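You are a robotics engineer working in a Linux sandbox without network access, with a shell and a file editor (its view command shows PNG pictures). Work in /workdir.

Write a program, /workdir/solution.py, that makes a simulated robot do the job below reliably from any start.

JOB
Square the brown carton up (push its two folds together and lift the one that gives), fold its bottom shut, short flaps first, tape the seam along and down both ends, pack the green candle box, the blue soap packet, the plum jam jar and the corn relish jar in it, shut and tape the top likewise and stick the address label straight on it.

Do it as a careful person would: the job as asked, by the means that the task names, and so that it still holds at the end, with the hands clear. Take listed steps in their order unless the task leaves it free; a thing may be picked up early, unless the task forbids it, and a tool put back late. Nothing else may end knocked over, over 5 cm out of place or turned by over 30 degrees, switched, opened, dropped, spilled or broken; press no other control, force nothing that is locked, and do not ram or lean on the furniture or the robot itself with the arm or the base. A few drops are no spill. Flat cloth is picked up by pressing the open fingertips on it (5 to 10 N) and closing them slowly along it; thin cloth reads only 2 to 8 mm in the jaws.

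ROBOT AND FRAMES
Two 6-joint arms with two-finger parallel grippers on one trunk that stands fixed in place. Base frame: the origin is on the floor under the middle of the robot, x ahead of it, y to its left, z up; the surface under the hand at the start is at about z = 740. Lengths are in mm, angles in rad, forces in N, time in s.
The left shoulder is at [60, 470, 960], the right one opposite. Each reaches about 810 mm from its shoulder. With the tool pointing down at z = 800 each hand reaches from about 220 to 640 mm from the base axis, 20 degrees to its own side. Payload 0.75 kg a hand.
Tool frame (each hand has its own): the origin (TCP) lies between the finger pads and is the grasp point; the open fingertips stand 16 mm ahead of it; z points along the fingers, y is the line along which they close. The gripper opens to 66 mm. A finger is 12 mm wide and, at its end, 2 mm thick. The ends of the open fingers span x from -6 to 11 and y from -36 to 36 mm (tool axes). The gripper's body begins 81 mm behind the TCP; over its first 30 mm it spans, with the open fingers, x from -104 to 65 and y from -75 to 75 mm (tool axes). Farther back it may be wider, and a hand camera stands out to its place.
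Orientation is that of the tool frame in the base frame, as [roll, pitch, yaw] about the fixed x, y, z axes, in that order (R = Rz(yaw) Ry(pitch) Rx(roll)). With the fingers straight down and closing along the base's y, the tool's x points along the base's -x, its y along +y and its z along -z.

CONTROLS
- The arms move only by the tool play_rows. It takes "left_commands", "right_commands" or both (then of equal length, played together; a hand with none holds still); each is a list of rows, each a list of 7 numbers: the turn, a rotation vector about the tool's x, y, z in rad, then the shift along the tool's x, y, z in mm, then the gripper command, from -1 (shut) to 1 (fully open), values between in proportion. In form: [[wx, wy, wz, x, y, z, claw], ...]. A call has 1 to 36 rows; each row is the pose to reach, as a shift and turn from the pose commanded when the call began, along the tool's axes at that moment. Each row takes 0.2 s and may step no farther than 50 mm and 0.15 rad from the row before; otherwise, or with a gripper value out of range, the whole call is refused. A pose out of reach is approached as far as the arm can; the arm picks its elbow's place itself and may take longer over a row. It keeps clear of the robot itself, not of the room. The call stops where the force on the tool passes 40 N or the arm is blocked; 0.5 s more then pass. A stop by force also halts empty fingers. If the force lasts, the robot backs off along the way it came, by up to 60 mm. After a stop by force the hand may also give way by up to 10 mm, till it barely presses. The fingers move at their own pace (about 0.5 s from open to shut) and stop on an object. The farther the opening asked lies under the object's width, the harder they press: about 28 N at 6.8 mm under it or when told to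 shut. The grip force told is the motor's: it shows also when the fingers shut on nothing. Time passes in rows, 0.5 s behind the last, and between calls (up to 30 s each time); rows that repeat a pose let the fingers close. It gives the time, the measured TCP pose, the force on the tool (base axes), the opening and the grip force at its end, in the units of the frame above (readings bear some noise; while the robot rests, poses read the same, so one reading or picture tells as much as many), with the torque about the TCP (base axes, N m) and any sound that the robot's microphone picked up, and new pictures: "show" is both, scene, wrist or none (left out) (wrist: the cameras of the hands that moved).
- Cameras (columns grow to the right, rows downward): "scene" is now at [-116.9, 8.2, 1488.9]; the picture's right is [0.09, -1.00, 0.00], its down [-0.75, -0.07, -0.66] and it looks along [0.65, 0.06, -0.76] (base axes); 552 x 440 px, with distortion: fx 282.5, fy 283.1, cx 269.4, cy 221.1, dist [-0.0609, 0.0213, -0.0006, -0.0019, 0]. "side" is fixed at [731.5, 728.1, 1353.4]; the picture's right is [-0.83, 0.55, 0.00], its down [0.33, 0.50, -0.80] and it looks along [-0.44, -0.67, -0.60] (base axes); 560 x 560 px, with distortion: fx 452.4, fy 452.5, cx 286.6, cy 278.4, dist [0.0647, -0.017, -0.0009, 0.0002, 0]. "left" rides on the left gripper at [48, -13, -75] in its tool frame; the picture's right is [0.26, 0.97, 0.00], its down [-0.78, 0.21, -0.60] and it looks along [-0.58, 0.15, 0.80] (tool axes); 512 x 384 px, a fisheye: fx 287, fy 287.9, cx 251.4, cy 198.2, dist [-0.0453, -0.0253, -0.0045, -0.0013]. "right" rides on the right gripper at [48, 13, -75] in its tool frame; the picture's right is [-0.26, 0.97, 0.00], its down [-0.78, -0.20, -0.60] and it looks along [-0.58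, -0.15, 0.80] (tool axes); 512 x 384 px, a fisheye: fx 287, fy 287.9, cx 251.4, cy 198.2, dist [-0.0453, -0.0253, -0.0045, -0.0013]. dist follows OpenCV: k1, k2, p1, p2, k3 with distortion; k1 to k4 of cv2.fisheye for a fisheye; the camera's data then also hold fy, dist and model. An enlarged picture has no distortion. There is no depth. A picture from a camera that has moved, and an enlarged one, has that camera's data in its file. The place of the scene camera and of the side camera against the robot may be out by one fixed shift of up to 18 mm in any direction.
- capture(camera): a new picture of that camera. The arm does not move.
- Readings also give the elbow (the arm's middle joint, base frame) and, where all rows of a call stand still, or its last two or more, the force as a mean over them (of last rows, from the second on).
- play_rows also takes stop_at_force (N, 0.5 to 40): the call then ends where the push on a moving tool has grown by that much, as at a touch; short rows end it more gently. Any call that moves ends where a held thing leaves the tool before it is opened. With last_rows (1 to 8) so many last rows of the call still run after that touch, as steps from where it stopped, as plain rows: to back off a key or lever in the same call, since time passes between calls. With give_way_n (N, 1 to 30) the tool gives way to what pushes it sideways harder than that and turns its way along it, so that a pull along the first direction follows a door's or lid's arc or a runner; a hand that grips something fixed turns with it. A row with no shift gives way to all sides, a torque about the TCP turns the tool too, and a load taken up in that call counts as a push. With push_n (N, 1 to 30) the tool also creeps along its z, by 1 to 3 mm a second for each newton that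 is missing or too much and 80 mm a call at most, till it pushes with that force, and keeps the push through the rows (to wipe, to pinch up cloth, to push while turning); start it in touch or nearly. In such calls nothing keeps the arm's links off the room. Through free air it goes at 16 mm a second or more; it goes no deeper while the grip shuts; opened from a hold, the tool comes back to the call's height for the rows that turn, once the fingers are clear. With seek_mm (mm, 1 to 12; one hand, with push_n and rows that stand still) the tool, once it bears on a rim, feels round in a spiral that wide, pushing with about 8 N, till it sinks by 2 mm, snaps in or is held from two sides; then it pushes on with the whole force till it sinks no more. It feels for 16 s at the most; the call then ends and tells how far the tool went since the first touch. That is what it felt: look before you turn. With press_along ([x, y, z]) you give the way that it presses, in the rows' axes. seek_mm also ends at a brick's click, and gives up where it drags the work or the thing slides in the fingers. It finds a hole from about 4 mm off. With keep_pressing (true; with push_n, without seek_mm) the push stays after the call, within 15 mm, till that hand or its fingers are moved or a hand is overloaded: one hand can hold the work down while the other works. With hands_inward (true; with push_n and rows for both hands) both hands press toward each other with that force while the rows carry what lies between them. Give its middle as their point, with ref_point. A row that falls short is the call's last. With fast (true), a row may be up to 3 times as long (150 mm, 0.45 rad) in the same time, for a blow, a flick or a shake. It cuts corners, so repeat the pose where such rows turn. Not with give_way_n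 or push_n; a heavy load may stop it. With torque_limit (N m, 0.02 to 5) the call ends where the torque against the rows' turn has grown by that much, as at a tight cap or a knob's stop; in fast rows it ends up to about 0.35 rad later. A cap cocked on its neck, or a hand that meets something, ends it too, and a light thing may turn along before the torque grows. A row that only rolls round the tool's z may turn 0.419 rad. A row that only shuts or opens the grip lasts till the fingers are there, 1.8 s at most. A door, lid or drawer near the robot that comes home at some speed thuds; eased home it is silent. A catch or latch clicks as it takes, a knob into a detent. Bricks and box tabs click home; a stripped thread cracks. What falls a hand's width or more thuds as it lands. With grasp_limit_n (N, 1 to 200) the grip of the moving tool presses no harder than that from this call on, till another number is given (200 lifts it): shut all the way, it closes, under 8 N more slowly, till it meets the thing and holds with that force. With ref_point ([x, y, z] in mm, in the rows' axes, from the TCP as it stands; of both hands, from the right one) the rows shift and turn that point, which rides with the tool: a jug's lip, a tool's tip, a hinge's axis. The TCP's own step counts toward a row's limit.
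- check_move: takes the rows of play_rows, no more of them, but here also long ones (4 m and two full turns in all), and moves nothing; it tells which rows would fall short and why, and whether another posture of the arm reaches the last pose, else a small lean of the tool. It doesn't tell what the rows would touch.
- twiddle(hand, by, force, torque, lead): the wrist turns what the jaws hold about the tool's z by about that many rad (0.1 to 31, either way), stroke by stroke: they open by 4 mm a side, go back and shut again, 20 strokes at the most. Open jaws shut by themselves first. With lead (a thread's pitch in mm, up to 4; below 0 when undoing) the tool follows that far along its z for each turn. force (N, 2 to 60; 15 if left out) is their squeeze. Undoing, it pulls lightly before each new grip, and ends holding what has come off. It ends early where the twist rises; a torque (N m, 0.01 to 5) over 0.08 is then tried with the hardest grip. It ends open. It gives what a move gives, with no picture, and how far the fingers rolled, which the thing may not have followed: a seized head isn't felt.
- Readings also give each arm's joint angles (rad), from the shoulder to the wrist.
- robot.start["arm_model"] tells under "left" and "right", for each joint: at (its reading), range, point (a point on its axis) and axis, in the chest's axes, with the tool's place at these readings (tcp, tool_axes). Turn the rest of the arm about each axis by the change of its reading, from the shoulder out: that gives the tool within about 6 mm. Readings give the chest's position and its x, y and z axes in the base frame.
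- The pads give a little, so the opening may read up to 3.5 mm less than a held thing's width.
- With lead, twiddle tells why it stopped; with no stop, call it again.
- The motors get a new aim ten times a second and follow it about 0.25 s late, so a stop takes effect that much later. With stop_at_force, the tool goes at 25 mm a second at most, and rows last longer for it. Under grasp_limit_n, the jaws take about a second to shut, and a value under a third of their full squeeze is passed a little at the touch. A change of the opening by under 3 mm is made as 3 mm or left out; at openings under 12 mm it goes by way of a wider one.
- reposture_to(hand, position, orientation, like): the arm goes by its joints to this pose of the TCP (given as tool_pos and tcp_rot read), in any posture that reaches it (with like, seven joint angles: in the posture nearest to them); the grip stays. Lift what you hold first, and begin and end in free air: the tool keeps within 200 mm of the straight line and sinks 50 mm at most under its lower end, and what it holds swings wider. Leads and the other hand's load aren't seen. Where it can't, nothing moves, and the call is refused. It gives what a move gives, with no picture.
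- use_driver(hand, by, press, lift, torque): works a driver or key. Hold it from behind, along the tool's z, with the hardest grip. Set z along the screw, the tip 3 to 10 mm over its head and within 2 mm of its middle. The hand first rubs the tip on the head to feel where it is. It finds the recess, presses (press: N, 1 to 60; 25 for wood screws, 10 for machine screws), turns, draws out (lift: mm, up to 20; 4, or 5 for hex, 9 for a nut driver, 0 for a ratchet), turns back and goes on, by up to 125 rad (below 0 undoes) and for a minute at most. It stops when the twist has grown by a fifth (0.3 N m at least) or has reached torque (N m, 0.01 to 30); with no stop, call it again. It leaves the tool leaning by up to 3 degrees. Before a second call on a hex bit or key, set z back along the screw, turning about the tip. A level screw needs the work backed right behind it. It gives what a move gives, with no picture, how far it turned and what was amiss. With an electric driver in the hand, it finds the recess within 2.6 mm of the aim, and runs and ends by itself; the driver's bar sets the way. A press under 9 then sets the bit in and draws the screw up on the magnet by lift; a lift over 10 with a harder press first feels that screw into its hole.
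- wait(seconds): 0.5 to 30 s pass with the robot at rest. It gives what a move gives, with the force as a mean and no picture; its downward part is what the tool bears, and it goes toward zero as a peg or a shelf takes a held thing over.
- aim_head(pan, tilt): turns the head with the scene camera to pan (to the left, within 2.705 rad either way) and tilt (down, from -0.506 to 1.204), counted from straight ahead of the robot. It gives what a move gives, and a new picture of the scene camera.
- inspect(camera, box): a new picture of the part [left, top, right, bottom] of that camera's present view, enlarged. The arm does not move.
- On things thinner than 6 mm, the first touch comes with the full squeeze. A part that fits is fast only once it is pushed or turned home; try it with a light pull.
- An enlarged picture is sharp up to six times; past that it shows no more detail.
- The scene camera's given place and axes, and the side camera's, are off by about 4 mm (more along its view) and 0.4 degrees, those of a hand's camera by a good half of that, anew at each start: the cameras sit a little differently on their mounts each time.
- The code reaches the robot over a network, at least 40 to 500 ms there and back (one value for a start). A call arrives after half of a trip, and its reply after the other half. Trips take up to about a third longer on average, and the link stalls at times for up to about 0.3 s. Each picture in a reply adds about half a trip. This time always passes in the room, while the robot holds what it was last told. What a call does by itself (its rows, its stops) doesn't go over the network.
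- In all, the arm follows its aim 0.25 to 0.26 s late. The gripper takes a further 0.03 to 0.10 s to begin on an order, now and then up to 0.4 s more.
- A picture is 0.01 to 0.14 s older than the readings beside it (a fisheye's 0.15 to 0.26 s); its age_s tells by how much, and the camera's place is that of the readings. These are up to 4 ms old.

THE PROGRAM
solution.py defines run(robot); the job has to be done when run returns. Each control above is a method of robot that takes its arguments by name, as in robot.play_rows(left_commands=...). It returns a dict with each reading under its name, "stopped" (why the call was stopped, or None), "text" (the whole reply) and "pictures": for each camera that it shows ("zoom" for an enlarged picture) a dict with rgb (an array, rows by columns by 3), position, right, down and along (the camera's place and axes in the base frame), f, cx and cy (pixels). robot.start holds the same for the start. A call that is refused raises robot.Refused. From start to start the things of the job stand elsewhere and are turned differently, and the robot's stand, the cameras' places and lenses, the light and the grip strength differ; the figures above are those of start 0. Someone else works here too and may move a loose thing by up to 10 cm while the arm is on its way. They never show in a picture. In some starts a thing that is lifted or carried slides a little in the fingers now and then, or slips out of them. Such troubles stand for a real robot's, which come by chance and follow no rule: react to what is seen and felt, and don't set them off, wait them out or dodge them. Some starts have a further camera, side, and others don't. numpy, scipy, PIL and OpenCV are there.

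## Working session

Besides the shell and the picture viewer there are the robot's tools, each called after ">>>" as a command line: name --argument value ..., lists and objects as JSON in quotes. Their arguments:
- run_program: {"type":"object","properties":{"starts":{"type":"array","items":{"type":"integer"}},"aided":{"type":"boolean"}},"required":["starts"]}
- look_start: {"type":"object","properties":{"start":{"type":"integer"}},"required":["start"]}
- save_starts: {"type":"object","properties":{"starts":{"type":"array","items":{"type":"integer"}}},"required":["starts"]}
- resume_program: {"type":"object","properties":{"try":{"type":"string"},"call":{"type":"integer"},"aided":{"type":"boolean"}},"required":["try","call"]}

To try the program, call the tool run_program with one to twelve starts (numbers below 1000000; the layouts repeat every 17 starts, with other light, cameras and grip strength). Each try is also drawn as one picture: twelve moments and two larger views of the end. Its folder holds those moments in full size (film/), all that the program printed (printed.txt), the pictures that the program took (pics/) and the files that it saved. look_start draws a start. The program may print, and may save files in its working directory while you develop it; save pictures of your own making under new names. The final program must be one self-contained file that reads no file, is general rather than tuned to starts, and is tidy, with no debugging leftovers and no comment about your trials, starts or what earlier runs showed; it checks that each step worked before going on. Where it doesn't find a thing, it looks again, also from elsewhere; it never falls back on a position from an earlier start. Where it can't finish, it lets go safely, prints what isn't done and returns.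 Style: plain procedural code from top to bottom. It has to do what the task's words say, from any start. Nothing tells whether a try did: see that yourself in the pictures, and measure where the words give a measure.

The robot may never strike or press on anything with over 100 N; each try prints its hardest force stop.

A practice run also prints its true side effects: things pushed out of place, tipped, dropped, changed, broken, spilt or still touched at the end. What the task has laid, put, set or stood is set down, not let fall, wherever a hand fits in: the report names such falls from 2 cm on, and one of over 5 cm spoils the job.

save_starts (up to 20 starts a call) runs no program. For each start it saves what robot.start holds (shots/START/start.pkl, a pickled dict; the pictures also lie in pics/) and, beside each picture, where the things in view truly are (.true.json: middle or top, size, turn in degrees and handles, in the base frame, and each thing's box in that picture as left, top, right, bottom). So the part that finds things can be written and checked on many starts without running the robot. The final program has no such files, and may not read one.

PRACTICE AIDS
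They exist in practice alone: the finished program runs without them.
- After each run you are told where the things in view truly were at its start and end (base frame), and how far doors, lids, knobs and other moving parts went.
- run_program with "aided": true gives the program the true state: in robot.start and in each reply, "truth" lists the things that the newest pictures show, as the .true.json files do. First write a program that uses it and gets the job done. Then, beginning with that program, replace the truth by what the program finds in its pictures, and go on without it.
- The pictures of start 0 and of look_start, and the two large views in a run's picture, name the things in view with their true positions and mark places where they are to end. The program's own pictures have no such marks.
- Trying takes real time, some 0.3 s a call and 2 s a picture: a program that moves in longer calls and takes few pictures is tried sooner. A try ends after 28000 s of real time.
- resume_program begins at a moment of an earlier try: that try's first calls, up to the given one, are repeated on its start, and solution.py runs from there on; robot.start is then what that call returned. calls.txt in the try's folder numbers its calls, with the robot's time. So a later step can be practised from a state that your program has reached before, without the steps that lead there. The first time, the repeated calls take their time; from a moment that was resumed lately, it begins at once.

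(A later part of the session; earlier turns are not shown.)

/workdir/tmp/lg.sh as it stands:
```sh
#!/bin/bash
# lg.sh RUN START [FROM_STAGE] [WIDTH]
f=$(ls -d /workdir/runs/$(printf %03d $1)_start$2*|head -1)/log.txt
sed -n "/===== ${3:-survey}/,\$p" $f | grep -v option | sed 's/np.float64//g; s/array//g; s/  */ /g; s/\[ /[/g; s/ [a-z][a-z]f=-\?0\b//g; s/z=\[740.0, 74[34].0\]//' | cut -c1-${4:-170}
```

>>> run_program --starts '[51,52,53,54,56,57,59,60,61,62,65,66]' --aided true

```text
start 51: the program ran to its end; ended at 768 s after 466 calls; force stops 0; side effects: farm jam was dropped, not set down; plum jam jar was let fall 14 cm into its place; picture: runs/094_start51/film.png
truly, at the start (base frame, mm): brown carton middle [330.0, 102.0, 742.0], turned -85.0 degrees; green candle box middle [404.0, 404.0, 760.0], turned -83.0 degrees; brown carton inside top [286.0, 98.0, 828.0], turned -85.0 degrees; blue soap packet middle [418.0, 279.0, 755.0], turned 7.0 degrees; plum jam jar middle [293.0, 464.0, 773.0], turned -162.0 degrees; corn relish jar middle [319.0, 370.0, 773.0], turned -106.0 degrees; address label middle [419.0, -360.0, 815.0], turned -74.0 degrees; brown carton back bottom flap middle [252.0, -75.0, 752.0], turned to 0.0 degrees (shut 90.0, open 0.0); brown carton back wall middle [345.0, -67.0, 752.0], turned to 178.0 degrees (shut 90.0, open 0.0); brown carton front bottom flap middle [237.0, 94.0, 742.0], turned to 0.0 degrees (shut 90.0, open 0.0); brown carton left bottom flap middle [237.0, 129.0, 749.0], turned to 0.0 degrees (shut 90.0, open 0.0); brown carton left wall middle [327.0, 137.0, 749.0], turned to 2.0 degrees (shut 90.0, open 0.0); brown carton right bottom flap middle [259.0, -110.0, 745.0], turned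 to -0.0 degrees (shut 90.0, open 0.0); brown carton right wall middle [349.0, -102.0, 745.0], turned to 2.0 degrees (shut 90.0, open 0.0); brown carton back top flap middle [439.0, -58.0, 752.0], turned to 0.0 degrees (shut 90.0, open 0.0); brown carton front top flap middle [423.0, 111.0, 742.0], turned to 0.0 degrees (shut 90.0, open 0.0)
truly, at the end (base frame, mm): brown carton middle [302.0, 74.0, 792.0], turned 46.0 degrees; green candle box middle [420.0, 0.0, 769.0], turned -128.0 degrees; brown carton inside top [364.0, 14.0, 748.0], turned 46.0 degrees; blue soap packet middle [418.0, -5.0, 804.0], turned 46.0 degrees; plum jam jar middle [312.0, 466.0, 766.0], turned -149.0 degrees; corn relish jar middle [319.0, 370.0, 773.0], turned -106.0 degrees; address label middle [419.0, -360.0, 815.0], turned -74.0 degrees; label feeder middle [444.0, -353.0, 777.0], turned -74.0 degrees
truly, parts that move: brown carton back bottom flap turns from 90 (shut) to 0 (open) degrees: 0 at the start, -12 to 90.7 on the way, 90.4 at the end; brown carton back wall turns from 90 (shut) to 0 (open) degrees: 178 at the start, 45 to 178 on the way, 90.3 at the end; brown carton front bottom flap turns from 90 (shut) to 0 (open) degrees: 0 at the start, -1 to 90.7 on the way, 90.4 at the end; brown carton left bottom flap turns from 90 (shut) to 0 (open) degrees: 0 at the start, 0 to 164.6 on the way, 93 at the end; brown carton left wall turns from 90 (shut) to 0 (open) degrees: 2 at the start, 2 to 135 on the way, 89.7 at the end; brown carton right bottom flap turns from 90 (shut) to 0 (open) degrees: -0 at the start, -0 to 172 on the way, 91.6 at the end; brown carton right wall turns from 90 (shut) to 0 (open) degrees: 2 at the start, 2 to 135 on the way, 89.7 at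 the end; brown carton back top flap turns from 90 (shut) to 0 (open) degrees: 0 at the start, -79.1 to 1.2 on the way, -38.6 at the end
pack: stopped in row 7 (left hand): the held thing left the tool; the commanded pose is now the measured one
pack: the plum jam jar is not to be seen
pack: the plum jam jar is not to be seen
pack: the plum jam jar is not to be seen
TROUBLE in pack,'plum jam jar' given up []

start 52: the program ran to its end; ended at 1146 s after 578 calls; force stops 0; side effects: none; picture: runs/094_start52/film.png
truly, at the start (base frame, mm): brown carton middle [415.0, 105.0, 742.0], turned -90.0 degrees; green candle box middle [333.0, 484.0, 760.0], turned -99.0 degrees; brown carton inside top [370.0, 105.0, 828.0], turned -90.0 degrees; blue soap packet middle [410.0, 298.0, 755.0], turned -4.0 degrees; plum jam jar middle [335.0, 375.0, 773.0], turned 77.0 degrees; corn relish jar middle [324.0, 295.0, 773.0], turned -175.0 degrees; address label middle [495.0, -300.0, 815.0], turned -90.0 degrees; brown carton back bottom flap middle [321.0, -65.0, 752.0], turned to 0.0 degrees (shut 90.0, open 0.0); brown carton back wall middle [415.0, -65.0, 752.0], turned to 178.0 degrees (shut 90.0, open 0.0); brown carton right bottom flap middle [325.0, -100.0, 745.0], turned to -0.0 degrees (shut 90.0, open 0.0); brown carton right wall middle [415.0, -100.0, 745.0], turned to 2.0 degrees (shut 90.0, open 0.0); brown carton front bottom flap middle [321.0, 105.0, 742.0], turned to 0.0 degrees (shut 90.0, open 0.0); brown carton back top flap middle [509.0, -65.0, 752.0], turned to 0.0 degrees (shut 90.0, open 0.0); brown carton left bottom flap middle [325.0, 140.0, 749.0], turned to 0.0 degrees (shut 90.0, open 0.0); brown carton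 left wall middle [415.0, 140.0, 749.0], turned to 2.0 degrees (shut 90.0, open 0.0); brown carton right top flap middle [505.0, -100.0, 745.0], turned to -0.0 degrees (shut 90.0, open 0.0)
truly, at the end (base frame, mm): brown carton middle [312.0, 74.0, 792.0], turned 43.0 degrees; green candle box middle [439.0, -4.0, 767.0], turned 46.0 degrees; brown carton inside top [371.0, 10.0, 748.0], turned 43.0 degrees; blue soap packet middle [442.0, 2.0, 802.0], turned 46.0 degrees; plum jam jar middle [409.0, 71.0, 781.0], turned 30.0 degrees; corn relish jar middle [361.0, 19.0, 777.0], turned -132.0 degrees; address label middle [406.0, -18.0, 845.0], turned -47.0 degrees; red tape gun middle [548.0, 407.0, 769.0], turned -81.0 degrees
truly, parts that move: brown carton back bottom flap turns from 90 (shut) to 0 (open) degrees: 0 at the start, -12.8 to 90.4 on the way, 90 at the end; brown carton back wall turns from 90 (shut) to 0 (open) degrees: 178 at the start, 45 to 178 on the way, 91.8 at the end; brown carton right bottom flap turns from 90 (shut) to 0 (open) degrees: -0 at the start, -0 to 172 on the way, 89.7 at the end; brown carton right wall turns from 90 (shut) to 0 (open) degrees: 2 at the start, 2 to 135 on the way, 88.2 at the end; brown carton front bottom flap turns from 90 (shut) to 0 (open) degrees: 0 at the start, -1 to 90.5 on the way, 90 at the end; brown carton back top flap turns from 90 (shut) to 0 (open) degrees: 0 at the start, -81.1 to 90.3 on the way, 90.2 at the end; brown carton left bottom flap turns from 90 (shut) to 0 (open) degrees: 0 at the start, 0 to 172 on the way, 89.7 at the end; brown carton left wall turns from 90 (shut) to 0 (open) degrees: 2 at the start, 2 to 135 on the way, 88.2 at the end
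done 1144.2

start 53: the program ran to its end; ended at 1141 s after 595 calls; force stops 0; side effects: none; picture: runs/094_start53/film.png
truly, at the start (base frame, mm): brown carton middle [426.0, 11.0, 742.0], turned -86.0 degrees; green candle box middle [463.0, 357.0, 760.0], turned -48.0 degrees; brown carton inside top [382.0, 7.0, 828.0], turned -86.0 degrees; blue soap packet middle [468.0, 209.0, 755.0], turned 14.0 degrees; plum jam jar middle [332.0, 316.0, 773.0], turned -75.0 degrees; corn relish jar middle [377.0, 233.0, 773.0], turned -95.0 degrees; address label middle [472.0, -403.0, 815.0], turned -129.0 degrees; brown carton back bottom flap middle [345.0, -166.0, 752.0], turned to 0.0 degrees (shut 90.0, open 0.0); brown carton front bottom flap middle [332.0, 4.0, 742.0], turned to 0.0 degrees (shut 90.0, open 0.0); brown carton left bottom flap middle [334.0, 39.0, 749.0], turned to 0.0 degrees (shut 90.0, open 0.0); brown carton back wall middle [439.0, -159.0, 752.0], turned to 178.0 degrees (shut 90.0, open 0.0); brown carton left wall middle [423.0, 46.0, 749.0], turned to 2.0 degrees (shut 90.0, open 0.0); brown carton back top flap middle [532.0, -152.0, 752.0], turned to 0.0 degrees (shut 90.0, open 0.0); brown carton front top flap middle [520.0, 17.0, 742.0], turned to 0.0 degrees (shut 90.0, open 0.0); brown carton left top flap middle [513.0, 52.0, 749.0], turned to 0.0 degrees (shut 90.0, open 0.0); red tape gun middle [609.0, 350.0, 769.0], turned -82.0 degrees
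truly, at the end (base frame, mm): brown carton middle [322.0, 63.0, 792.0], turned 46.0 degrees; green candle box middle [447.0, -12.0, 767.0], turned 48.0 degrees; brown carton inside top [384.0, 3.0, 748.0], turned 46.0 degrees; blue soap packet middle [449.0, -8.0, 802.0], turned 49.0 degrees; plum jam jar middle [420.0, 65.0, 781.0], turned 173.0 degrees; corn relish jar middle [368.0, 11.0, 777.0], turned -79.0 degrees; address label middle [423.0, -23.0, 845.0], turned -44.0 degrees; label feeder middle [493.0, -419.0, 777.0], turned -129.0 degrees
truly, parts that move: brown carton back bottom flap turns from 90 (shut) to 0 (open) degrees: 0 at the start, -13.7 to 90.4 on the way, 90 at the end; brown carton front bottom flap turns from 90 (shut) to 0 (open) degrees: 0 at the start, -0.9 to 90.5 on the way, 90 at the end; brown carton left bottom flap turns from 90 (shut) to 0 (open) degrees: 0 at the start, 0 to 172 on the way, 89.7 at the end; brown carton back wall turns from 90 (shut) to 0 (open) degrees: 178 at the start, 45 to 178 on the way, 91.6 at the end; brown carton left wall turns from 90 (shut) to 0 (open) degrees: 2 at the start, 2 to 135 on the way, 88.4 at the end; brown carton back top flap turns from 90 (shut) to 0 (open) degrees: 0 at the start, -77.5 to 90.3 on the way, 90.2 at the end; brown carton front top flap turns from 90 (shut) to 0 (open) degrees: 0 at the start, -85.7 to 90.3 on the way, 90.1 at the end; brown carton left top flap turns from 90 (shut) to 0 (open) degrees: 0 at the start, 0 to 163.4 on the way, 89.9 at the end
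done 1140.2

start 54: the program ran to its end; ended at 1080 s after 594 calls; force stops 0; side effects: none; picture: runs/094_start54/film.png
truly, at the start (base frame, mm): brown carton middle [415.0, 5.0, 742.0], turned -90.0 degrees; green candle box middle [415.0, 325.0, 760.0], turned 98.0 degrees; brown carton inside top [370.0, 5.0, 828.0], turned -90.0 degrees; blue soap packet middle [410.0, 198.0, 755.0], turned -4.0 degrees; plum jam jar middle [311.0, 368.0, 773.0], turned 159.0 degrees; corn relish jar middle [305.0, 205.0, 773.0], turned -90.0 degrees; address label middle [495.0, -400.0, 815.0], turned -90.0 degrees; brown carton back bottom flap middle [321.0, -165.0, 752.0], turned to 0.0 degrees (shut 90.0, open 0.0); brown carton front bottom flap middle [321.0, 5.0, 742.0], turned to 0.0 degrees (shut 90.0, open 0.0); brown carton left bottom flap middle [325.0, 40.0, 749.0], turned to 0.0 degrees (shut 90.0, open 0.0); brown carton back wall middle [415.0, -165.0, 752.0], turned to 178.0 degrees (shut 90.0, open 0.0); brown carton left wall middle [415.0, 40.0, 749.0], turned to 2.0 degrees (shut 90.0, open 0.0); brown carton back top flap middle [509.0, -165.0, 752.0], turned to 0.0 degrees (shut 90.0, open 0.0); brown carton front top flap middle [509.0, 5.0, 742.0], turned to 0.0 degrees (shut 90.0, open 0.0); brown carton left top flap middle [505.0, 40.0, 749.0], turned to 0.0 degrees (shut 90.0, open 0.0); red tape gun middle [550.0, 306.0, 769.0], turned -82.0 degrees
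truly, at the end (base frame, mm): brown carton middle [312.0, 71.0, 792.0], turned 42.0 degrees; green candle box middle [434.0, -14.0, 767.0], turned -136.0 degrees; brown carton inside top [370.0, 6.0, 748.0], turned 42.0 degrees; blue soap packet middle [430.0, -11.0, 802.0], turned -137.0 degrees; plum jam jar middle [409.0, 64.0, 781.0], turned 142.0 degrees; corn relish jar middle [358.0, 12.0, 777.0], turned -50.0 degrees; address label middle [401.0, -21.0, 845.0], turned -44.0 degrees; label feeder middle [521.0, -400.0, 777.0], turned -90.0 degrees
truly, parts that move: brown carton back bottom flap turns from 90 (shut) to 0 (open) degrees: 0 at the start, -12.9 to 90.4 on the way, 90 at the end; brown carton front bottom flap turns from 90 (shut) to 0 (open) degrees: 0 at the start, -0.8 to 90.4 on the way, 90 at the end; brown carton left bottom flap turns from 90 (shut) to 0 (open) degrees: 0 at the start, 0 to 167.3 on the way, 89.7 at the end; brown carton back wall turns from 90 (shut) to 0 (open) degrees: 178 at the start, 45 to 178 on the way, 91.9 at the end; brown carton left wall turns from 90 (shut) to 0 (open) degrees: 2 at the start, 2 to 135 on the way, 88.1 at the end; brown carton back top flap turns from 90 (shut) to 0 (open) degrees: 0 at the start, -78.3 to 90.3 on the way, 90.1 at the end; brown carton front top flap turns from 90 (shut) to 0 (open) degrees: 0 at the start, -85.5 to 90.3 on the way, 90.1 at the end; brown carton left top flap turns from 90 (shut) to 0 (open) degrees: 0 at the start, 0 to 159.4 on the way, 89.9 at the end
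done 1079.5

start 56: the program ran to its end; ended at 1182 s after 604 calls; force stops 0; side effects: none; picture: runs/094_start56/film.png
truly, at the start (base frame, mm): brown carton middle [315.0, 105.0, 742.0], turned -90.0 degrees; green candle box middle [301.0, 426.0, 760.0], turned 119.0 degrees; brown carton inside top [270.0, 105.0, 828.0], turned -90.0 degrees; blue soap packet middle [302.0, 311.0, 755.0], turned -111.0 degrees; plum jam jar middle [205.0, 405.0, 773.0], turned -90.0 degrees; corn relish jar middle [205.0, 305.0, 773.0], turned -90.0 degrees; address label middle [395.0, -300.0, 815.0], turned -90.0 degrees; label feeder middle [421.0, -300.0, 777.0], turned -90.0 degrees; red tape gun middle [450.0, 406.0, 769.0], turned -82.0 degrees; brown carton left wall middle [315.0, 140.0, 749.0], turned to 2.0 degrees (shut 90.0, open 0.0); brown carton left bottom flap middle [225.0, 140.0, 749.0], turned to 0.0 degrees (shut 90.0, open 0.0); brown carton left top flap middle [405.0, 140.0, 749.0], turned to 0.0 degrees (shut 90.0, open 0.0)
truly, at the end (base frame, mm): brown carton middle [298.0, 63.0, 792.0], turned 48.0 degrees; green candle box middle [435.0, 0.0, 767.0], turned 48.0 degrees; brown carton inside top [363.0, 6.0, 748.0], turned 48.0 degrees; blue soap packet middle [434.0, 5.0, 802.0], turned -130.0 degrees; plum jam jar middle [399.0, 73.0, 781.0], turned 139.0 degrees; corn relish jar middle [357.0, 18.0, 777.0], turned -42.0 degrees; address label middle [399.0, -23.0, 845.0], turned -41.0 degrees; red tape gun middle [457.0, 405.0, 769.0], turned -81.0 degrees; label feeder middle [421.0, -300.0, 777.0], turned -90.0 degrees
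truly, parts that move: brown carton left wall turns from 90 (shut) to 0 (open) degrees: 2 at the start, 2 to 135 on the way, 88.4 at the end; brown carton left bottom flap turns from 90 (shut) to 0 (open) degrees: 0 at the start, 0 to 167 on the way, 89.7 at the end; brown carton left top flap turns from 90 (shut) to 0 (open) degrees: 0 at the start, 0 to 159.6 on the way, 89.8 at the end; brown carton front top flap turns from 90 (shut) to 0 (open) degrees: 0 at the start, -82.8 to 90.3 on the way, 90.1 at the end; brown carton front bottom flap turns from 90 (shut) to 0 (open) degrees: 0 at the start, -0.8 to 90.4 on the way, 90 at the end; brown carton back bottom flap turns from 90 (shut) to 0 (open) degrees: 0 at the start, -13.5 to 90.4 on the way, 90 at the end; brown carton back wall turns from 90 (shut) to 0 (open) degrees: 178 at the start, 45 to 178 on the way, 91.6 at the end; brown carton right bottom flap turns from 90 (shut) to 0 (open) degrees: -0 at the start, -0 to 172 on the way, 89.7 at the end
done 1180.5

start 57: the program ran to its end; ended at 1424 s after 649 calls; force stops 0; side effects: none; picture: runs/094_start57/film.png
truly, at the start (base frame, mm): brown carton middle [306.0, -20.0, 742.0], turned -93.0 degrees; green candle box middle [287.0, 407.0, 760.0], turned 162.0 degrees; brown carton inside top [262.0, -18.0, 828.0], turned -93.0 degrees; blue soap packet middle [327.0, 176.0, 755.0], turned 84.0 degrees; plum jam jar middle [253.0, 296.0, 773.0], turned 9.0 degrees; corn relish jar middle [242.0, 206.0, 773.0], turned -81.0 degrees; address label middle [434.0, -411.0, 815.0], turned -126.0 degrees; brown carton left wall middle [308.0, 15.0, 749.0], turned to 2.0 degrees (shut 90.0, open 0.0); red tape gun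 middle [498.0, 318.0, 769.0], turned -81.0 degrees; brown carton left bottom flap middle [218.0, 20.0, 749.0], turned to 0.0 degrees (shut 90.0, open 0.0); brown carton front bottom flap middle [213.0, -15.0, 742.0], turned to 0.0 degrees (shut 90.0, open 0.0); brown carton back wall middle [298.0, -189.0, 752.0], turned to 178.0 degrees (shut 90.0, open 0.0); brown carton left top flap middle [398.0, 11.0, 749.0], turned to 0.0 degrees (shut 90.0, open 0.0); brown carton front top flap middle [400.0, -24.0, 742.0], turned to 0.0 degrees (shut 90.0, open 0.0); brown carton back bottom flap middle [204.0, -185.0, 752.0], turned to 0.0 degrees (shut 90.0, open 0.0); brown carton back top flap middle [392.0, -194.0, 752.0], turned to 0.0 degrees (shut 90.0, open 0.0)
truly, at the end (base frame, mm): brown carton middle [320.0, 72.0, 792.0], turned 43.0 degrees; green candle box middle [452.0, -7.0, 767.0], turned 44.0 degrees; brown carton inside top [380.0, 9.0, 748.0], turned 43.0 degrees; blue soap packet middle [446.0, -4.0, 802.0], turned -137.0 degrees; plum jam jar middle [422.0, 69.0, 781.0], turned -128.0 degrees; corn relish jar middle [369.0, 24.0, 777.0], turned -97.0 degrees; address label middle [339.0, -390.0, 741.0], turned 1.0 degrees; label feeder middle [500.0, -371.0, 777.0], turned -118.0 degrees
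truly, parts that move: brown carton left wall turns from 90 (shut) to 0 (open) degrees: 2 at the start, 2 to 135 on the way, 89 at the end; brown carton left bottom flap turns from 90 (shut) to 0 (open) degrees: 0 at the start, 0 to 167.1 on the way, 89.7 at the end; brown carton front bottom flap turns from 90 (shut) to 0 (open) degrees: 0 at the start, -0.5 to 90.5 on the way, 90 at the end; brown carton back wall turns from 90 (shut) to 0 (open) degrees: 178 at the start, 45 to 178 on the way, 91 at the end; brown carton left top flap turns from 90 (shut) to 0 (open) degrees: 0 at the start, 0 to 160.1 on the way, 89.8 at the end; brown carton front top flap turns from 90 (shut) to 0 (open) degrees: 0 at the start, -82.5 to 90.3 on the way, 90.1 at the end; brown carton back bottom flap turns from 90 (shut) to 0 (open) degrees: 0 at the start, -14.6 to 90.4 on the way, 90 at the end; brown carton back top flap turns from 90 (shut) to 0 (open) degrees: 0 at the start, -80.7 to 90.3 on the way, 90.1 at the end
stick_label: the label is not straight on the carton
stick_label: the right arm does not take the posture
stick_label: the right arm does not take the posture
stick_label: the right arm does not take the posture
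TROUBLE in stick_label given up []

start 59: the program ran to its end; ended at 1210 s after 657 calls; force stops 2, the hardest at 55 N; side effects: none; picture: runs/094_start59/film.png
truly, at the start (base frame, mm): brown carton middle [447.0, -31.0, 742.0], turned -68.0 degrees; green candle box middle [499.0, 329.0, 760.0], turned -92.0 degrees; brown carton inside top [405.0, -47.0, 828.0], turned -68.0 degrees; blue soap packet middle [513.0, 203.0, 755.0], turned 61.0 degrees; plum jam jar middle [382.0, 314.0, 773.0], turned -113.0 degrees; corn relish jar middle [398.0, 206.0, 773.0], turned -77.0 degrees; address label middle [656.0, -368.0, 815.0], turned -80.0 degrees; brown carton back bottom flap middle [422.0, -223.0, 752.0], turned to 0.0 degrees (shut 90.0, open 0.0); brown carton front bottom flap middle [359.0, -65.0, 742.0], turned to 0.0 degrees (shut 90.0, open 0.0); brown carton left bottom flap middle [350.0, -31.0, 749.0], turned to 0.0 degrees (shut 90.0, open 0.0); brown carton back wall middle [509.0, -188.0, 752.0], turned to 178.0 degrees (shut 90.0, open 0.0); brown carton left wall middle [434.0, 2.0, 749.0], turned to 2.0 degrees (shut 90.0, open 0.0); brown carton back top flap middle [596.0, -154.0, 752.0], turned to 0.0 degrees (shut 90.0, open 0.0); brown carton front top flap middle [534.0, 4.0, 742.0], turned to 0.0 degrees (shut 90.0, open 0.0); brown carton left top flap middle [517.0, 35.0, 749.0], turned to 0.0 degrees (shut 90.0, open 0.0); label feeder middle [681.0, -364.0, 777.0], turned -80.0 degrees
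truly, at the end (base frame, mm): brown carton middle [334.0, 67.0, 792.0], turned 44.0 degrees; green candle box middle [460.0, -15.0, 767.0], turned 46.0 degrees; brown carton inside top [395.0, 5.0, 748.0], turned 44.0 degrees; blue soap packet middle [459.0, -8.0, 802.0], turned -135.0 degrees; plum jam jar middle [434.0, 65.0, 781.0], turned -129.0 degrees; corn relish jar middle [381.0, 16.0, 777.0], turned -60.0 degrees; address label middle [418.0, -26.0, 845.0], turned -46.0 degrees
truly, parts that move: brown carton back bottom flap turns from 90 (shut) to 0 (open) degrees: 0 at the start, -13.9 to 90.3 on the way, 90 at the end; brown carton front bottom flap turns from 90 (shut) to 0 (open) degrees: 0 at the start, -1.3 to 90.3 on the way, 90 at the end; brown carton left bottom flap turns from 90 (shut) to 0 (open) degrees: 0 at the start, -0.9 to 165.6 on the way, 89.7 at the end; brown carton back wall turns from 90 (shut) to 0 (open) degrees: 178 at the start, 45 to 178 on the way, 91 at the end; brown carton left wall turns from 90 (shut) to 0 (open) degrees: 2 at the start, 2 to 135 on the way, 89 at the end; brown carton back top flap turns from 90 (shut) to 0 (open) degrees: 0 at the start, -78.3 to 90.3 on the way, 90.2 at the end; brown carton front top flap turns from 90 (shut) to 0 (open) degrees: 0 at the start, -84.3 to 90.3 on the way, 90.1 at the end; brown carton left top flap turns from 90 (shut) to 0 (open) degrees: 0 at the start, 0 to 163.3 on the way, 89.9 at the end
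fold_bottom_short_flaps: stopped in row 17 (right hand): the force on the tool passed its limit at 55 N (the readings are from after the stop); the commanded pose is now the measured one
the left hand cannot reach [ 484.  111. 1088.]
seal: stopped in row 4 (left hand): the force on the tool passed its limit at 40 N (the readings are from after the stop); the commanded pose is now the measured one
done 1208.7

start 60: the program ran to its end; ended at 1073 s after 590 calls; force stops 0; side effects: none; picture: runs/094_start60/film.png
truly, at the start (base frame, mm): brown carton middle [466.0, -82.0, 742.0], turned -109.0 degrees; green candle box middle [473.0, 333.0, 760.0], turned -102.0 degrees; brown carton inside top [424.0, -68.0, 828.0], turned -109.0 degrees; blue soap packet middle [472.0, 110.0, 755.0], turned -12.0 degrees; plum jam jar middle [369.0, 322.0, 773.0], turned -14.0 degrees; corn relish jar middle [360.0, 135.0, 773.0], turned 38.0 degrees; address label middle [574.0, -412.0, 815.0], turned -79.0 degrees; brown carton back bottom flap middle [322.0, -213.0, 752.0], turned to 0.0 degrees (shut 90.0, open 0.0); brown carton back wall middle [411.0, -243.0, 752.0], turned to 178.0 degrees (shut 90.0, open 0.0); brown carton front bottom flap middle [377.0, -52.0, 742.0], turned to 0.0 degrees (shut 90.0, open 0.0); brown carton left bottom flap middle [392.0, -20.0, 749.0], turned to 0.0 degrees (shut 90.0, open 0.0); brown carton left wall middle [477.0, -49.0, 749.0], turned to 2.0 degrees (shut 90.0, open 0.0); brown carton back top flap middle [500.0, -273.0, 752.0], turned to 0.0 degrees (shut 90.0, open 0.0); brown carton front top flap middle [555.0, -112.0, 742.0], turned to 0.0 degrees (shut 90.0, open 0.0); brown carton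 left top flap middle [562.0, -78.0, 749.0], turned to 0.0 degrees (shut 90.0, open 0.0); label feeder middle [599.0, -407.0, 777.0], turned -79.0 degrees
truly, at the end (base frame, mm): brown carton middle [331.0, 71.0, 792.0], turned 46.0 degrees; green candle box middle [458.0, -4.0, 767.0], turned 47.0 degrees; brown carton inside top [394.0, 11.0, 748.0], turned 46.0 degrees; blue soap packet middle [458.0, 1.0, 802.0], turned -133.0 degrees; plum jam jar middle [429.0, 73.0, 781.0], turned -30.0 degrees; corn relish jar middle [378.0, 22.0, 777.0], turned -5.0 degrees; address label middle [422.0, -17.0, 845.0], turned -41.0 degrees; label feeder middle [599.0, -407.0, 777.0], turned -79.0 degrees
truly, parts that move: brown carton back bottom flap turns from 90 (shut) to 0 (open) degrees: 0 at the start, -12.7 to 90.3 on the way, 90 at the end; brown carton back wall turns from 90 (shut) to 0 (open) degrees: 178 at the start, 45 to 178 on the way, 88.6 at the end; brown carton front bottom flap turns from 90 (shut) to 0 (open) degrees: 0 at the start, -0.5 to 90.4 on the way, 90 at the end; brown carton left bottom flap turns from 90 (shut) to 0 (open) degrees: 0 at the start, 0 to 172 on the way, 89.7 at the end; brown carton left wall turns from 90 (shut) to 0 (open) degrees: 2 at the start, 2 to 135 on the way, 91.4 at the end; brown carton back top flap turns from 90 (shut) to 0 (open) degrees: 0 at the start, -77.9 to 90.3 on the way, 90.1 at the end; brown carton front top flap turns from 90 (shut) to 0 (open) degrees: 0 at the start, -83.7 to 90.3 on the way, 90.1 at the end; brown carton left top flap turns from 90 (shut) to 0 (open) degrees: 0 at the start, 0 to 162.9 on the way, 89.9 at the end
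done 1071.8

start 61: the program ran to its end; ended at 1059 s after 601 calls; force stops 0; side effects: none; picture: runs/094_start61/film.png
truly, at the start (base frame, mm): brown carton middle [458.0, -57.0, 742.0], turned -93.0 degrees; green candle box middle [422.0, 253.0, 760.0], turned -20.0 degrees; brown carton inside top [413.0, -55.0, 828.0], turned -93.0 degrees; blue soap packet middle [459.0, 398.0, 755.0], turned 127.0 degrees; plum jam jar middle [347.0, 357.0, 773.0], turned 126.0 degrees; corn relish jar middle [340.0, 148.0, 773.0], turned -83.0 degrees; address label middle [463.0, -422.0, 815.0], turned -121.0 degrees; brown carton front bottom flap middle [364.0, -53.0, 742.0], turned to 0.0 degrees (shut 90.0, open 0.0); brown carton left bottom flap middle [369.0, -18.0, 749.0], turned to 0.0 degrees (shut 90.0, open 0.0); brown carton back bottom flap middle [356.0, -222.0, 752.0], turned to 0.0 degrees (shut 90.0, open 0.0); brown carton left wall middle [459.0, -22.0, 749.0], turned to 2.0 degrees (shut 90.0, open 0.0); brown carton back wall middle [450.0, -226.0, 752.0], turned to 178.0 degrees (shut 90.0, open 0.0); brown carton front top flap middle [551.0, -61.0, 742.0], turned to 0.0 degrees (shut 90.0, open 0.0); brown carton left top flap middle [549.0, -25.0, 749.0], turned to 0.0 degrees (shut 90.0, open 0.0); brown carton back top flap middle [544.0, -230.0, 752.0], turned to 0.0 degrees (shut 90.0, open 0.0); label feeder middle [485.0, -435.0, 777.0], turned -121.0 degrees
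truly, at the end (base frame, mm): brown carton middle [333.0, 70.0, 792.0], turned 46.0 degrees; green candle box middle [459.0, -6.0, 767.0], turned -133.0 degrees; brown carton inside top [396.0, 10.0, 748.0], turned 46.0 degrees; blue soap packet middle [457.0, -6.0, 802.0], turned 47.0 degrees; plum jam jar middle [433.0, 70.0, 781.0], turned 113.0 degrees; corn relish jar middle [380.0, 19.0, 777.0], turned -67.0 degrees; address label middle [431.0, -12.0, 845.0], turned -43.0 degrees; label feeder middle [485.0, -435.0, 777.0], turned -122.0 degrees
truly, parts that move: brown carton front bottom flap turns from 90 (shut) to 0 (open) degrees: 0 at the start, -1.4 to 90.7 on the way, 90 at the end; brown carton left bottom flap turns from 90 (shut) to 0 (open) degrees: 0 at the start, 0 to 172 on the way, 89.7 at the end; brown carton back bottom flap turns from 90 (shut) to 0 (open) degrees: 0 at the start, -14.9 to 90.6 on the way, 90 at the end; brown carton left wall turns from 90 (shut) to 0 (open) degrees: 2 at the start, 2 to 135 on the way, 89.7 at the end; brown carton back wall turns from 90 (shut) to 0 (open) degrees: 178 at the start, 45 to 178 on the way, 90.3 at the end; brown carton front top flap turns from 90 (shut) to 0 (open) degrees: 0 at the start, -83.6 to 90.3 on the way, 90.1 at the end; brown carton left top flap turns from 90 (shut) to 0 (open) degrees: 0 at the start, 0 to 163.6 on the way, 89.8 at the end; brown carton back top flap turns from 90 (shut) to 0 (open) degrees: 0 at the start, -77.8 to 90.2 on the way, 90.1 at the end
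done 1058.2

start 62: the program ran to its end; ended at 971 s after 824 calls; force stops 0; side effects: none; picture: runs/094_start62/film.png
truly, at the start (base frame, mm): brown carton middle [322.0, 52.0, 742.0], turned -80.0 degrees; green candle box middle [359.0, 437.0, 760.0], turned -92.0 degrees; brown carton inside top [278.0, 45.0, 828.0], turned -80.0 degrees; blue soap packet middle [363.0, 340.0, 755.0], turned -1.0 degrees; plum jam jar middle [282.0, 440.0, 773.0], turned -179.0 degrees; corn relish jar middle [273.0, 312.0, 773.0], turned -25.0 degrees; address label middle [407.0, -308.0, 815.0], turned -123.0 degrees; brown carton left wall middle [316.0, 87.0, 749.0], turned to 2.0 degrees (shut 90.0, open 0.0); brown carton front top flap middle [414.0, 68.0, 742.0], turned to 0.0 degrees (shut 90.0, open 0.0); brown carton back wall middle [351.0, -115.0, 752.0], turned to 178.0 degrees (shut 90.0, open 0.0); brown carton left top flap middle [405.0, 102.0, 749.0], turned to 0.0 degrees (shut 90.0, open 0.0); brown carton back top flap middle [443.0, -99.0, 752.0], turned to 0.0 degrees (shut 90.0, open 0.0); brown carton front bottom flap middle [229.0, 37.0, 742.0], turned to 0.0 degrees (shut 90.0, open 0.0); brown carton left bottom flap middle [227.0, 72.0, 749.0], turned to 0.0 degrees (shut 90.0, open 0.0); brown carton back bottom flap middle [258.0, -131.0, 752.0], turned to 0.0 degrees (shut 90.0, open 0.0); red tape gun middle [517.0, 445.0, 769.0], turned -100.0 degrees
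truly, at the end (base frame, mm): brown carton middle [360.0, 95.0, 742.0], turned -81.0 degrees; green candle box middle [359.0, 437.0, 760.0], turned -92.0 degrees; brown carton inside top [316.0, 88.0, 829.0], turned -81.0 degrees; blue soap packet middle [363.0, 340.0, 755.0], turned -1.0 degrees; plum jam jar middle [282.0, 440.0, 773.0], turned -179.0 degrees; corn relish jar middle [269.0, 533.0, 773.0], turned -25.0 degrees; address label middle [407.0, -308.0, 815.0], turned -123.0 degrees; red tape gun middle [517.0, 445.0, 769.0], turned -100.0 degrees; label feeder middle [429.0, -322.0, 777.0], turned -123.0 degrees
truly, parts that move: brown carton left wall turns from 90 (shut) to 0 (open) degrees: 2 at the start, 2 to 2 on the way, 2 at the end; brown carton front top flap turns from 90 (shut) to 0 (open) degrees: 0 at the start, 0 to 0 on the way, -0 at the end; brown carton back wall turns from 90 (shut) to 0 (open) degrees: 178 at the start, 178 to 178 on the way, 178 at the end; brown carton left top flap turns from 90 (shut) to 0 (open) degrees: 0 at the start, 0 to 0 on the way, 0 at the end; brown carton back top flap turns from 90 (shut) to 0 (open) degrees: 0 at the start, -0.1 to 0 on the way, -0.1 at the end; brown carton front bottom flap turns from 90 (shut) to 0 (open) degrees: 0 at the start, 0 to 0 on the way, -0 at the end; brown carton left bottom flap turns from 90 (shut) to 0 (open) degrees: 0 at the start, 0 to 0 on the way, 0 at the end; brown carton back bottom flap turns from 90 (shut) to 0 (open) degrees: 0 at the start, 0 to 0 on the way, 0 at the end
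open_carton: no fold gives
open_carton: no fold gives
open_carton: no fold gives
open_carton: no fold gives
TROUBLE in open_carton given up []

start 65: the program ran to its end; ended at 1078 s after 577 calls; force stops 0; side effects: none; picture: runs/094_start65/film.png
truly, at the start (base frame, mm): brown carton middle [348.0, -29.0, 742.0], turned -78.0 degrees; green candle box middle [390.0, 375.0, 760.0], turned 84.0 degrees; brown carton inside top [305.0, -39.0, 828.0], turned -78.0 degrees; blue soap packet middle [288.0, 239.0, 755.0], turned 179.0 degrees; plum jam jar middle [315.0, 392.0, 773.0], turned -75.0 degrees; corn relish jar middle [335.0, 171.0, 773.0], turned -80.0 degrees; address label middle [536.0, -420.0, 815.0], turned -112.0 degrees; brown carton left wall middle [341.0, 5.0, 749.0], turned to 2.0 degrees (shut 90.0, open 0.0); brown carton front bottom flap middle [257.0, -50.0, 742.0], turned to 0.0 degrees (shut 90.0, open 0.0); brown carton left bottom flap middle [253.0, -15.0, 749.0], turned to 0.0 degrees (shut 90.0, open 0.0); brown carton back wall middle [385.0, -195.0, 752.0], turned to 178.0 degrees (shut 90.0, open 0.0); brown carton front top flap middle [440.0, -9.0, 742.0], turned to 0.0 degrees (shut 90.0, open 0.0); brown carton left top flap middle [428.0, 24.0, 749.0], turned to 0.0 degrees (shut 90.0, open 0.0); brown carton back bottom flap middle [293.0, -216.0, 752.0], turned to 0.0 degrees (shut 90.0, open 0.0); brown carton back top flap middle [476.0, -175.0, 752.0], turned to 0.0 degrees (shut 90.0, open 0.0); red tape gun middle [574.0, 343.0, 769.0], turned -61.0 degrees
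truly, at the end (base frame, mm): brown carton middle [308.0, 62.0, 792.0], turned 41.0 degrees; green candle box middle [435.0, -24.0, 767.0], turned 40.0 degrees; brown carton inside top [365.0, -4.0, 748.0], turned 41.0 degrees; blue soap packet middle [434.0, -18.0, 802.0], turned 40.0 degrees; plum jam jar middle [411.0, 51.0, 781.0], turned -94.0 degrees; corn relish jar middle [353.0, 2.0, 777.0], turned -40.0 degrees; address label middle [401.0, -32.0, 845.0], turned -48.0 degrees; label feeder middle [561.0, -430.0, 777.0], turned -112.0 degrees
truly, parts that move: brown carton left wall turns from 90 (shut) to 0 (open) degrees: 2 at the start, 2 to 135 on the way, 87.9 at the end; brown carton front bottom flap turns from 90 (shut) to 0 (open) degrees: 0 at the start, -1.8 to 90.4 on the way, 90 at the end; brown carton left bottom flap turns from 90 (shut) to 0 (open) degrees: 0 at the start, 0 to 171.8 on the way, 89.7 at the end; brown carton back wall turns from 90 (shut) to 0 (open) degrees: 178 at the start, 45 to 178 on the way, 92.1 at the end; brown carton front top flap turns from 90 (shut) to 0 (open) degrees: 0 at the start, -85.3 to 90.3 on the way, 90.1 at the end; brown carton left top flap turns from 90 (shut) to 0 (open) degrees: 0 at the start, 0 to 160.1 on the way, 89.9 at the end; brown carton back bottom flap turns from 90 (shut) to 0 (open) degrees: 0 at the start, -12.3 to 90.3 on the way, 90 at the end; brown carton back top flap turns from 90 (shut) to 0 (open) degrees: 0 at the start, -83.8 to 90.3 on the way, 90.2 at the end
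done 1077.1

start 66: the program ran to its end; ended at 1233 s after 649 calls; force stops 0; side effects: none; picture: runs/094_start66/film.png
truly, at the start (base frame, mm): brown carton middle [345.0, 48.0, 742.0], turned -75.0 degrees; green candle box middle [300.0, 455.0, 760.0], turned -8.0 degrees; brown carton inside top [302.0, 36.0, 828.0], turned -75.0 degrees; blue soap packet middle [450.0, 298.0, 755.0], turned -113.0 degrees; plum jam jar middle [313.0, 335.0, 773.0], turned -75.0 degrees; corn relish jar middle [274.0, 252.0, 773.0], turned -113.0 degrees; address label middle [401.0, -343.0, 815.0], turned -126.0 degrees; brown carton back wall middle [389.0, -116.0, 752.0], turned to 178.0 degrees (shut 90.0, open 0.0); brown carton back bottom flap middle [299.0, -141.0, 752.0], turned to 0.0 degrees (shut 90.0, open 0.0); brown carton left wall middle [336.0, 81.0, 749.0], turned to 2.0 degrees (shut 90.0, open 0.0); brown carton front bottom flap middle [254.0, 23.0, 742.0], turned to 0.0 degrees (shut 90.0, open 0.0); brown carton back top flap middle [480.0, -92.0, 752.0], turned to 0.0 degrees (shut 90.0, open 0.0); brown carton left bottom flap middle [249.0, 58.0, 749.0], turned to 0.0 degrees (shut 90.0, open 0.0); brown carton front top flap middle [435.0, 72.0, 742.0], turned to 0.0 degrees (shut 90.0, open 0.0); brown carton left top flap middle [422.0, 105.0, 749.0], turned to 0.0 degrees (shut 90.0, open 0.0); brown carton right top flap middle [485.0, -127.0, 745.0], turned to -0.0 degrees (shut 90.0, open 0.0)
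truly, at the end (base frame, mm): brown carton middle [306.0, 63.0, 792.0], turned 44.0 degrees; green candle box middle [437.0, -17.0, 767.0], turned -135.0 degrees; brown carton inside top [366.0, 0.0, 748.0], turned 44.0 degrees; blue soap packet middle [426.0, -17.0, 801.0], turned -137.0 degrees; plum jam jar middle [401.0, 60.0, 781.0], turned -91.0 degrees; corn relish jar middle [354.0, 12.0, 777.0], turned -129.0 degrees; address label middle [352.0, -395.0, 777.0], turned 54.0 degrees; label feeder middle [421.0, -358.0, 777.0], turned -126.0 degrees
truly, parts that move: brown carton back wall turns from 90 (shut) to 0 (open) degrees: 178 at the start, 45 to 178 on the way, 92.3 at the end; brown carton back bottom flap turns from 90 (shut) to 0 (open) degrees: 0 at the start, -12.4 to 90.3 on the way, 90 at the end; brown carton left wall turns from 90 (shut) to 0 (open) degrees: 2 at the start, 2 to 135 on the way, 87.7 at the end; brown carton front bottom flap turns from 90 (shut) to 0 (open) degrees: 0 at the start, -1 to 90.3 on the way, 90 at the end; brown carton back top flap turns from 90 (shut) to 0 (open) degrees: 0 at the start, -81.1 to 90.3 on the way, 90.2 at the end; brown carton left bottom flap turns from 90 (shut) to 0 (open) degrees: 0 at the start, 0 to 172 on the way, 89.7 at the end; brown carton front top flap turns from 90 (shut) to 0 (open) degrees: 0 at the start, -83.5 to 90.3 on the way, 90.1 at the end; brown carton left top flap turns from 90 (shut) to 0 (open) degrees: 0 at the start, 0 to 159.8 on the way, 89.9 at the end
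stick_label: the label is not straight on the carton
stick_label: the right arm does not take the posture
stick_label: the right arm does not take the posture
stick_label: the right arm does not take the posture
TROUBLE in stick_label given up []
```

```bash
cd /workdir; bash tmp/lg.sh 94 51 "pack,'green" 170 | head -42; grep -c "held thing" runs/09[0-4]*/log.txt | grep -v ":0"
```

```text
[375 649.0] ===== pack,'green candle box'
[378 656.4] saw candle [407. 402. -84.] m 0.93 err [3. -2. -1.]
[382 661.1] gripped l: e=[-0. 0.2 -0. ] F=[-1. -0. 7.] gap=39 r: e=[0.5 -0.6 -2.8] F=[4. -0. 3.] gap=0
[385 667.4] look [354. 14.] yaw 45 wall 91 m 0.80 err [-11. 0. -1. 1.] btf=-39 ftf=-42 rbf=95
[389 674.1] placed l: e=[-1.9 -0.8 0.3] F=[-5. 6. 1.] gap=39 r: e=[0.4 -0.8 -2.6] F=[4. -1. 2.] gap=0
[390 674.1] true [365. 14.] yaw 46 wall 90 btf=-39 lbf=94
[394 680.0] in green candle box [35. -56. -72.] 7 8
[394 680.0] ===== pack,'blue soap packet'
[397 685.5] saw soap [480. 324. -172.] m 0.84 err [2. -3. 1.]
[402 691.1] gripped l: e=[0.6 1.6 -0.4] F=[-2. -0. 8.] gap=44 r: e=[0.4 -0.8 -2.6] F=[4. -1. 2.] gap=0
[405 697.4] look [355. 13.] yaw 45 wall 92 m 0.87 err [-10. -1. -1. 1.] btf=-39 ftf=-42
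[410 704.8] placed l: e=[-0.3 -0.5 0. ] F=[-5. 6. 0.] gap=44 r: e=[0.4 -0.8 -2.6] F=[4. -2. 2.] gap=0
[411 704.8] true [365. 14.] yaw 46 wall 90 btf=-39 lbf=93
[415 710.8] in green candle box [36. -55. -74.] 7 6
[415 710.8] in blue soap packet [31. -58. -39.] 1 6
[415 710.8] ===== pack,'plum jam jar'
[418 718.5] saw jam [296. 462. -0.] m 0.89 err [3. -2. 0.]
[423 724.0] gripped l: e=[0.3 1.1 0.7] F=[0. -2. 6.] gap=51 r: e=[0.4 -0.8 -2.6] F=[4. -0. 2.] gap=0
[425 725.8] !! ['heard: thud', 'stopped in row 7 (left hand): the held thing left the tool; the commanded pose is now the measured one']
[425 728.3] TROUBLE stopped in row 7 (left hand): the held thing left the tool; the commanded pose is now the measured one pack:2011 approach:528 travel:508 move:282 play
[432 740.5] marks [7038.]
[433 740.5] look [355. 13.] yaw 45 wall 92 m 0.84 err [-7. 1. -1. 3.] 
[434 740.5] saw tape [592. 429. -76.] m 0.72
[434 740.5] saw jam [279. 454. -0.] m 0.24 err [-33. -12. 0.]
[434 740.5] saw relish [312. 368. -0.] m 0.78 err [-7. -2. 0.]
[435 740.5] saw jam [280. 454. -0.] m 0.27 err [-32. -12. 0.]
[436 740.5] saw jam [280. 455. 0.] m 0.30 err [-32. -11. 0.]
[436 740.5] TROUBLE the plum jam jar is not to be seen look_again:2198 look_at_goods:1066 look_for:1055
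[443 749.6] marks [7068.]
[444 749.6] look [355. 13.] yaw 45 wall 92 m 0.86 err [-7. 1. -1. 3.] 
[445 749.6] saw tape [592. 429. -76.] m 0.72
[445 749.6] saw jam [279. 454. 0.] m 0.22 err [-33. -12. 0.]
[445 749.6] saw relish [312. 368. -0.] m 0.75 err [-7. -2. 0.]
[446 749.6] saw jam [280. 454. -0.] m 0.27 err [-32. -12. 0.]
[447 749.6] saw jam [318. 471. -0.] m 0.25 err [6. 5. 0.]
[447 749.6] TROUBLE the plum jam jar is not to be seen look_again:2198 look_at_goods:1066 look_for:1055
[454 758.9] marks [7101.]
[455 758.9] look [355. 13.] yaw 45 wall 91 m 0.86 err [-7. 1. -1. 3.] 
[456 758.9] saw tape [592. 429. -76.] m 0.73
[456 758.9] saw jam [280. 454. -0.] m 0.24 err [-32. -12. 0.]
[456 758.9] saw relish [312. 368. -0.] m 0.76 err [-7. -2. 0.]
[457 758.9] saw jam [280. 454. -0.] m 0.27 err [-32. -12. 0.]
runs/090_start17/log.txt:1
runs/090_start25/log.txt:1
runs/090_start27/log.txt:1
runs/090_start33/log.txt:2
runs/091_start19/log.txt:1
runs/091_start25/log.txt:1
runs/091_start33/log.txt:1
runs/093_start36/log.txt:3
runs/093_start39/log.txt:1
runs/093_start43/log.txt:3
runs/093_start44/log.txt:2
runs/093_start47/log.txt:1
runs/093_start50/log.txt:1
runs/094_start51/log.txt:4
runs/094_start53/log.txt:1
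runs/094_start61/log.txt:1
```

```bash
cd /workdir && for s in 57 66; do sed -n '/===== stick_label/,$p' runs/094_start$s/log.txt | sed 's/  */ /g; s/l: e=.*r: e=/r: e=/' | cut -c1-190 | head -24; echo; done; grep -h "stick_label right option" runs/094_start*/log.txt | awk '{print $1,$6,$8,$10,$13,$14,$15,$16}' | head -30
```

```text
[548 1203.1] ===== stick_label
[549 1205.6] stick_label right option 18/24 margin 0.22 q4 0.85 elbow 1.19 {}
[550 1205.6] !! ["right hand out of reach, approached as far as the arm can: row 15 (row 15: the arm would meet the robot's body; short by 7.0 mm and 0.035 rad)"]
[552 1214.1] saw address [ 424. -412. -126.] m 0.90 err [-10. -1. -0.]
[556 1220.0] at r: e=[ 0.4 0.4 -0. ] F=[-2. 1. 3.] gap=36
[557 1220.0] label [-241. -349. -28.] -169 0 [814.0, 816.0]
[558 1222.4] shut r: e=[ 0.9 -0.5 -0. ] F=[-5. -2. 4.] gap=1
[562 1234.2] over r: e=[-0.5 -0.3 0.1] F=[-5. -3. 2.] gap=0
[563 1234.2] label [ 6. -47. 60.] -89 19 [885.0, 920.0]
[564 1234.2] label in hand [-0.3 -1.3 1.1 19.2 -4.4] 0.78
[565 1234.2] look [372. 8.] yaw 43 wall 92 m 0.78 err [-8. -2. 0. 1.] btf=90 ftf=90 ltf=90 rtf=90
[566 1240.8] up 10 r: e=[1.7 0.1 5.7] F=[ 0. -1. 8.] gap=0
[567 1240.8] label [ 10. -48. 10.] -90 10 [845.0, 861.0]
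[567 1240.8] stick_label left option 1/6 margin 0.29 q4 1.00 elbow 0.59 {'arm': -12}
[569 1248.2] look [372. 8.] yaw 43 wall 92 m 0.85 err [-8. -2. 0. 1.] btf=90 ftf=90 ltf=90 rtf=90
[575 1256.2] held r: e=[ 1.9 -0.1 5.6] F=[-2. -2. 10.] gap=0
[576 1256.2] label [ 10. -48. 10.] -90 16 [845.0, 861.0]
[578 1260.9] gone r: e=[ 0.9 -0.1 -0.3] F=[-5. -2. 2.] gap=16
[579 1260.9] label [ -2. -103. 10.] -85 10 [845.0, 861.0]
[586 1286.7] end r: e=[-0.7 0.1 -5. ] F=[ 4. -0. 2.] gap=16
[587 1286.7] label [-416. -357. 176.] -57 89 [956.0, 1083.0]
[588 1286.7] look [372. 8.] yaw 43 wall 92 m 0.91 err [-5. 1. 0. 3.] 
[588 1286.7] label on top [ 46.8 -85.9] -14.5 0.04
[588 1286.7] TROUBLE the label is not straight on the carton stick_label:2142 check_label:2106

[537 1028.0] ===== stick_label
[538 1029.5] stick_label right option 18/24 margin 0.17 q4 0.55 elbow 1.21 {}
[541 1044.8] saw address [ 403. -342. -126.] m 0.89 err [2. 1. 0.]
[548 1052.0] at r: e=[-0.2 0.4 1.1] F=[ 3. 0. -6.] gap=36
[549 1052.0] label [-214. -275. -28.] -169 0 [814.0, 816.0]
[550 1053.7] shut r: e=[0.5 1.2 5. ] F=[-2. -4. 1.] gap=0
[553 1062.9] over r: e=[ 1.4 -0.2 0.6] F=[-4. -3. 2.] gap=0
[554 1062.9] label [ -5. -43. 57.] -90 23 [877.0, 922.0]
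[555 1062.9] label in hand [-7.1 -0.9 -1.1 17. -4.6] 0.43
[556 1062.9] look [369. 4.] yaw 43 wall 93 m 0.78 err [ 2. -0. 0. 1.] btf=90 ftf=90 ltf=90 rtf=90
[557 1068.3] up 10 r: e=[-0. 1.2 6.7] F=[-2. -1. 8.] gap=0
[558 1068.3] label [ -1. -40. 9.] -88 9 [845.0, 859.0]
[558 1068.3] stick_label left option 1/6 margin 0.28 q4 1.00 elbow 0.57 {'arm': -13}
[560 1075.2] look [370. 4.] yaw 43 wall 94 m 0.85 err [ 2. -0. 0. 1.] btf=90 ftf=90 ltf=90 rtf=90
[568 1083.3] held r: e=[0.4 1. 6.6] F=[-2. -1. 8.] gap=0
[569 1083.3] label [ -1. -40. 13.] -88 27 [845.0, 868.0]
[571 1087.3] gone r: e=[-0.6 0.8 0.4] F=[-7. -2. 2.] gap=16
[572 1087.3] label [-18. -87. 9.] -74 7 [845.0, 860.0]
[585 1116.5] end r: e=[-1.3 -2. -1.8] F=[ 4. -0. 3.] gap=16
[586 1116.5] label [-435. -358. 176.] 32 95 [957.0, 1082.0]
[587 1116.5] look [370. 3.] yaw 43 wall 93 m 0.90 err [ 8. 5. -1. 7.] 
[587 1116.5] label on top [ 10.9 -123.9] -16.2 0.09
[587 1116.5] TROUBLE the label is not straight on the carton stick_label:2142 check_label:2106
[594 1126.0] marks [6090.]

[529 0/24 0.33 1.26 {}   
[552 8/24 0.25 0.63 {}   
[557 0/24 0.36 1.37 {}   
[560 8/24 0.30 1.09 {}   
[549 18/24 0.22 0.85 {}   
[598 18/24 0.22 0.85 {}   
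[600 17/24 0.35 0.65 {'stand': -49}  
[617 16/24 0.34 0.65 {'stand': -49}  
[634 16/24 0.34 0.65 {'stand': -49}  
[617 4/24 0.25 1.23 {}   
[547 0/24 0.27 1.45 {}   
[556 16/24 0.28 0.68 {}   
[534 0/24 0.37 1.17 {}   
[538 18/24 0.17 0.55 {}   
[597 18/24 0.17 0.55 {}   
[600 17/24 0.35 0.68 {'stand': -49}  
[617 16/24 0.34 0.68 {'stand': -49}  
[634 16/24 0.34 0.68 {'stand': -49}  
```

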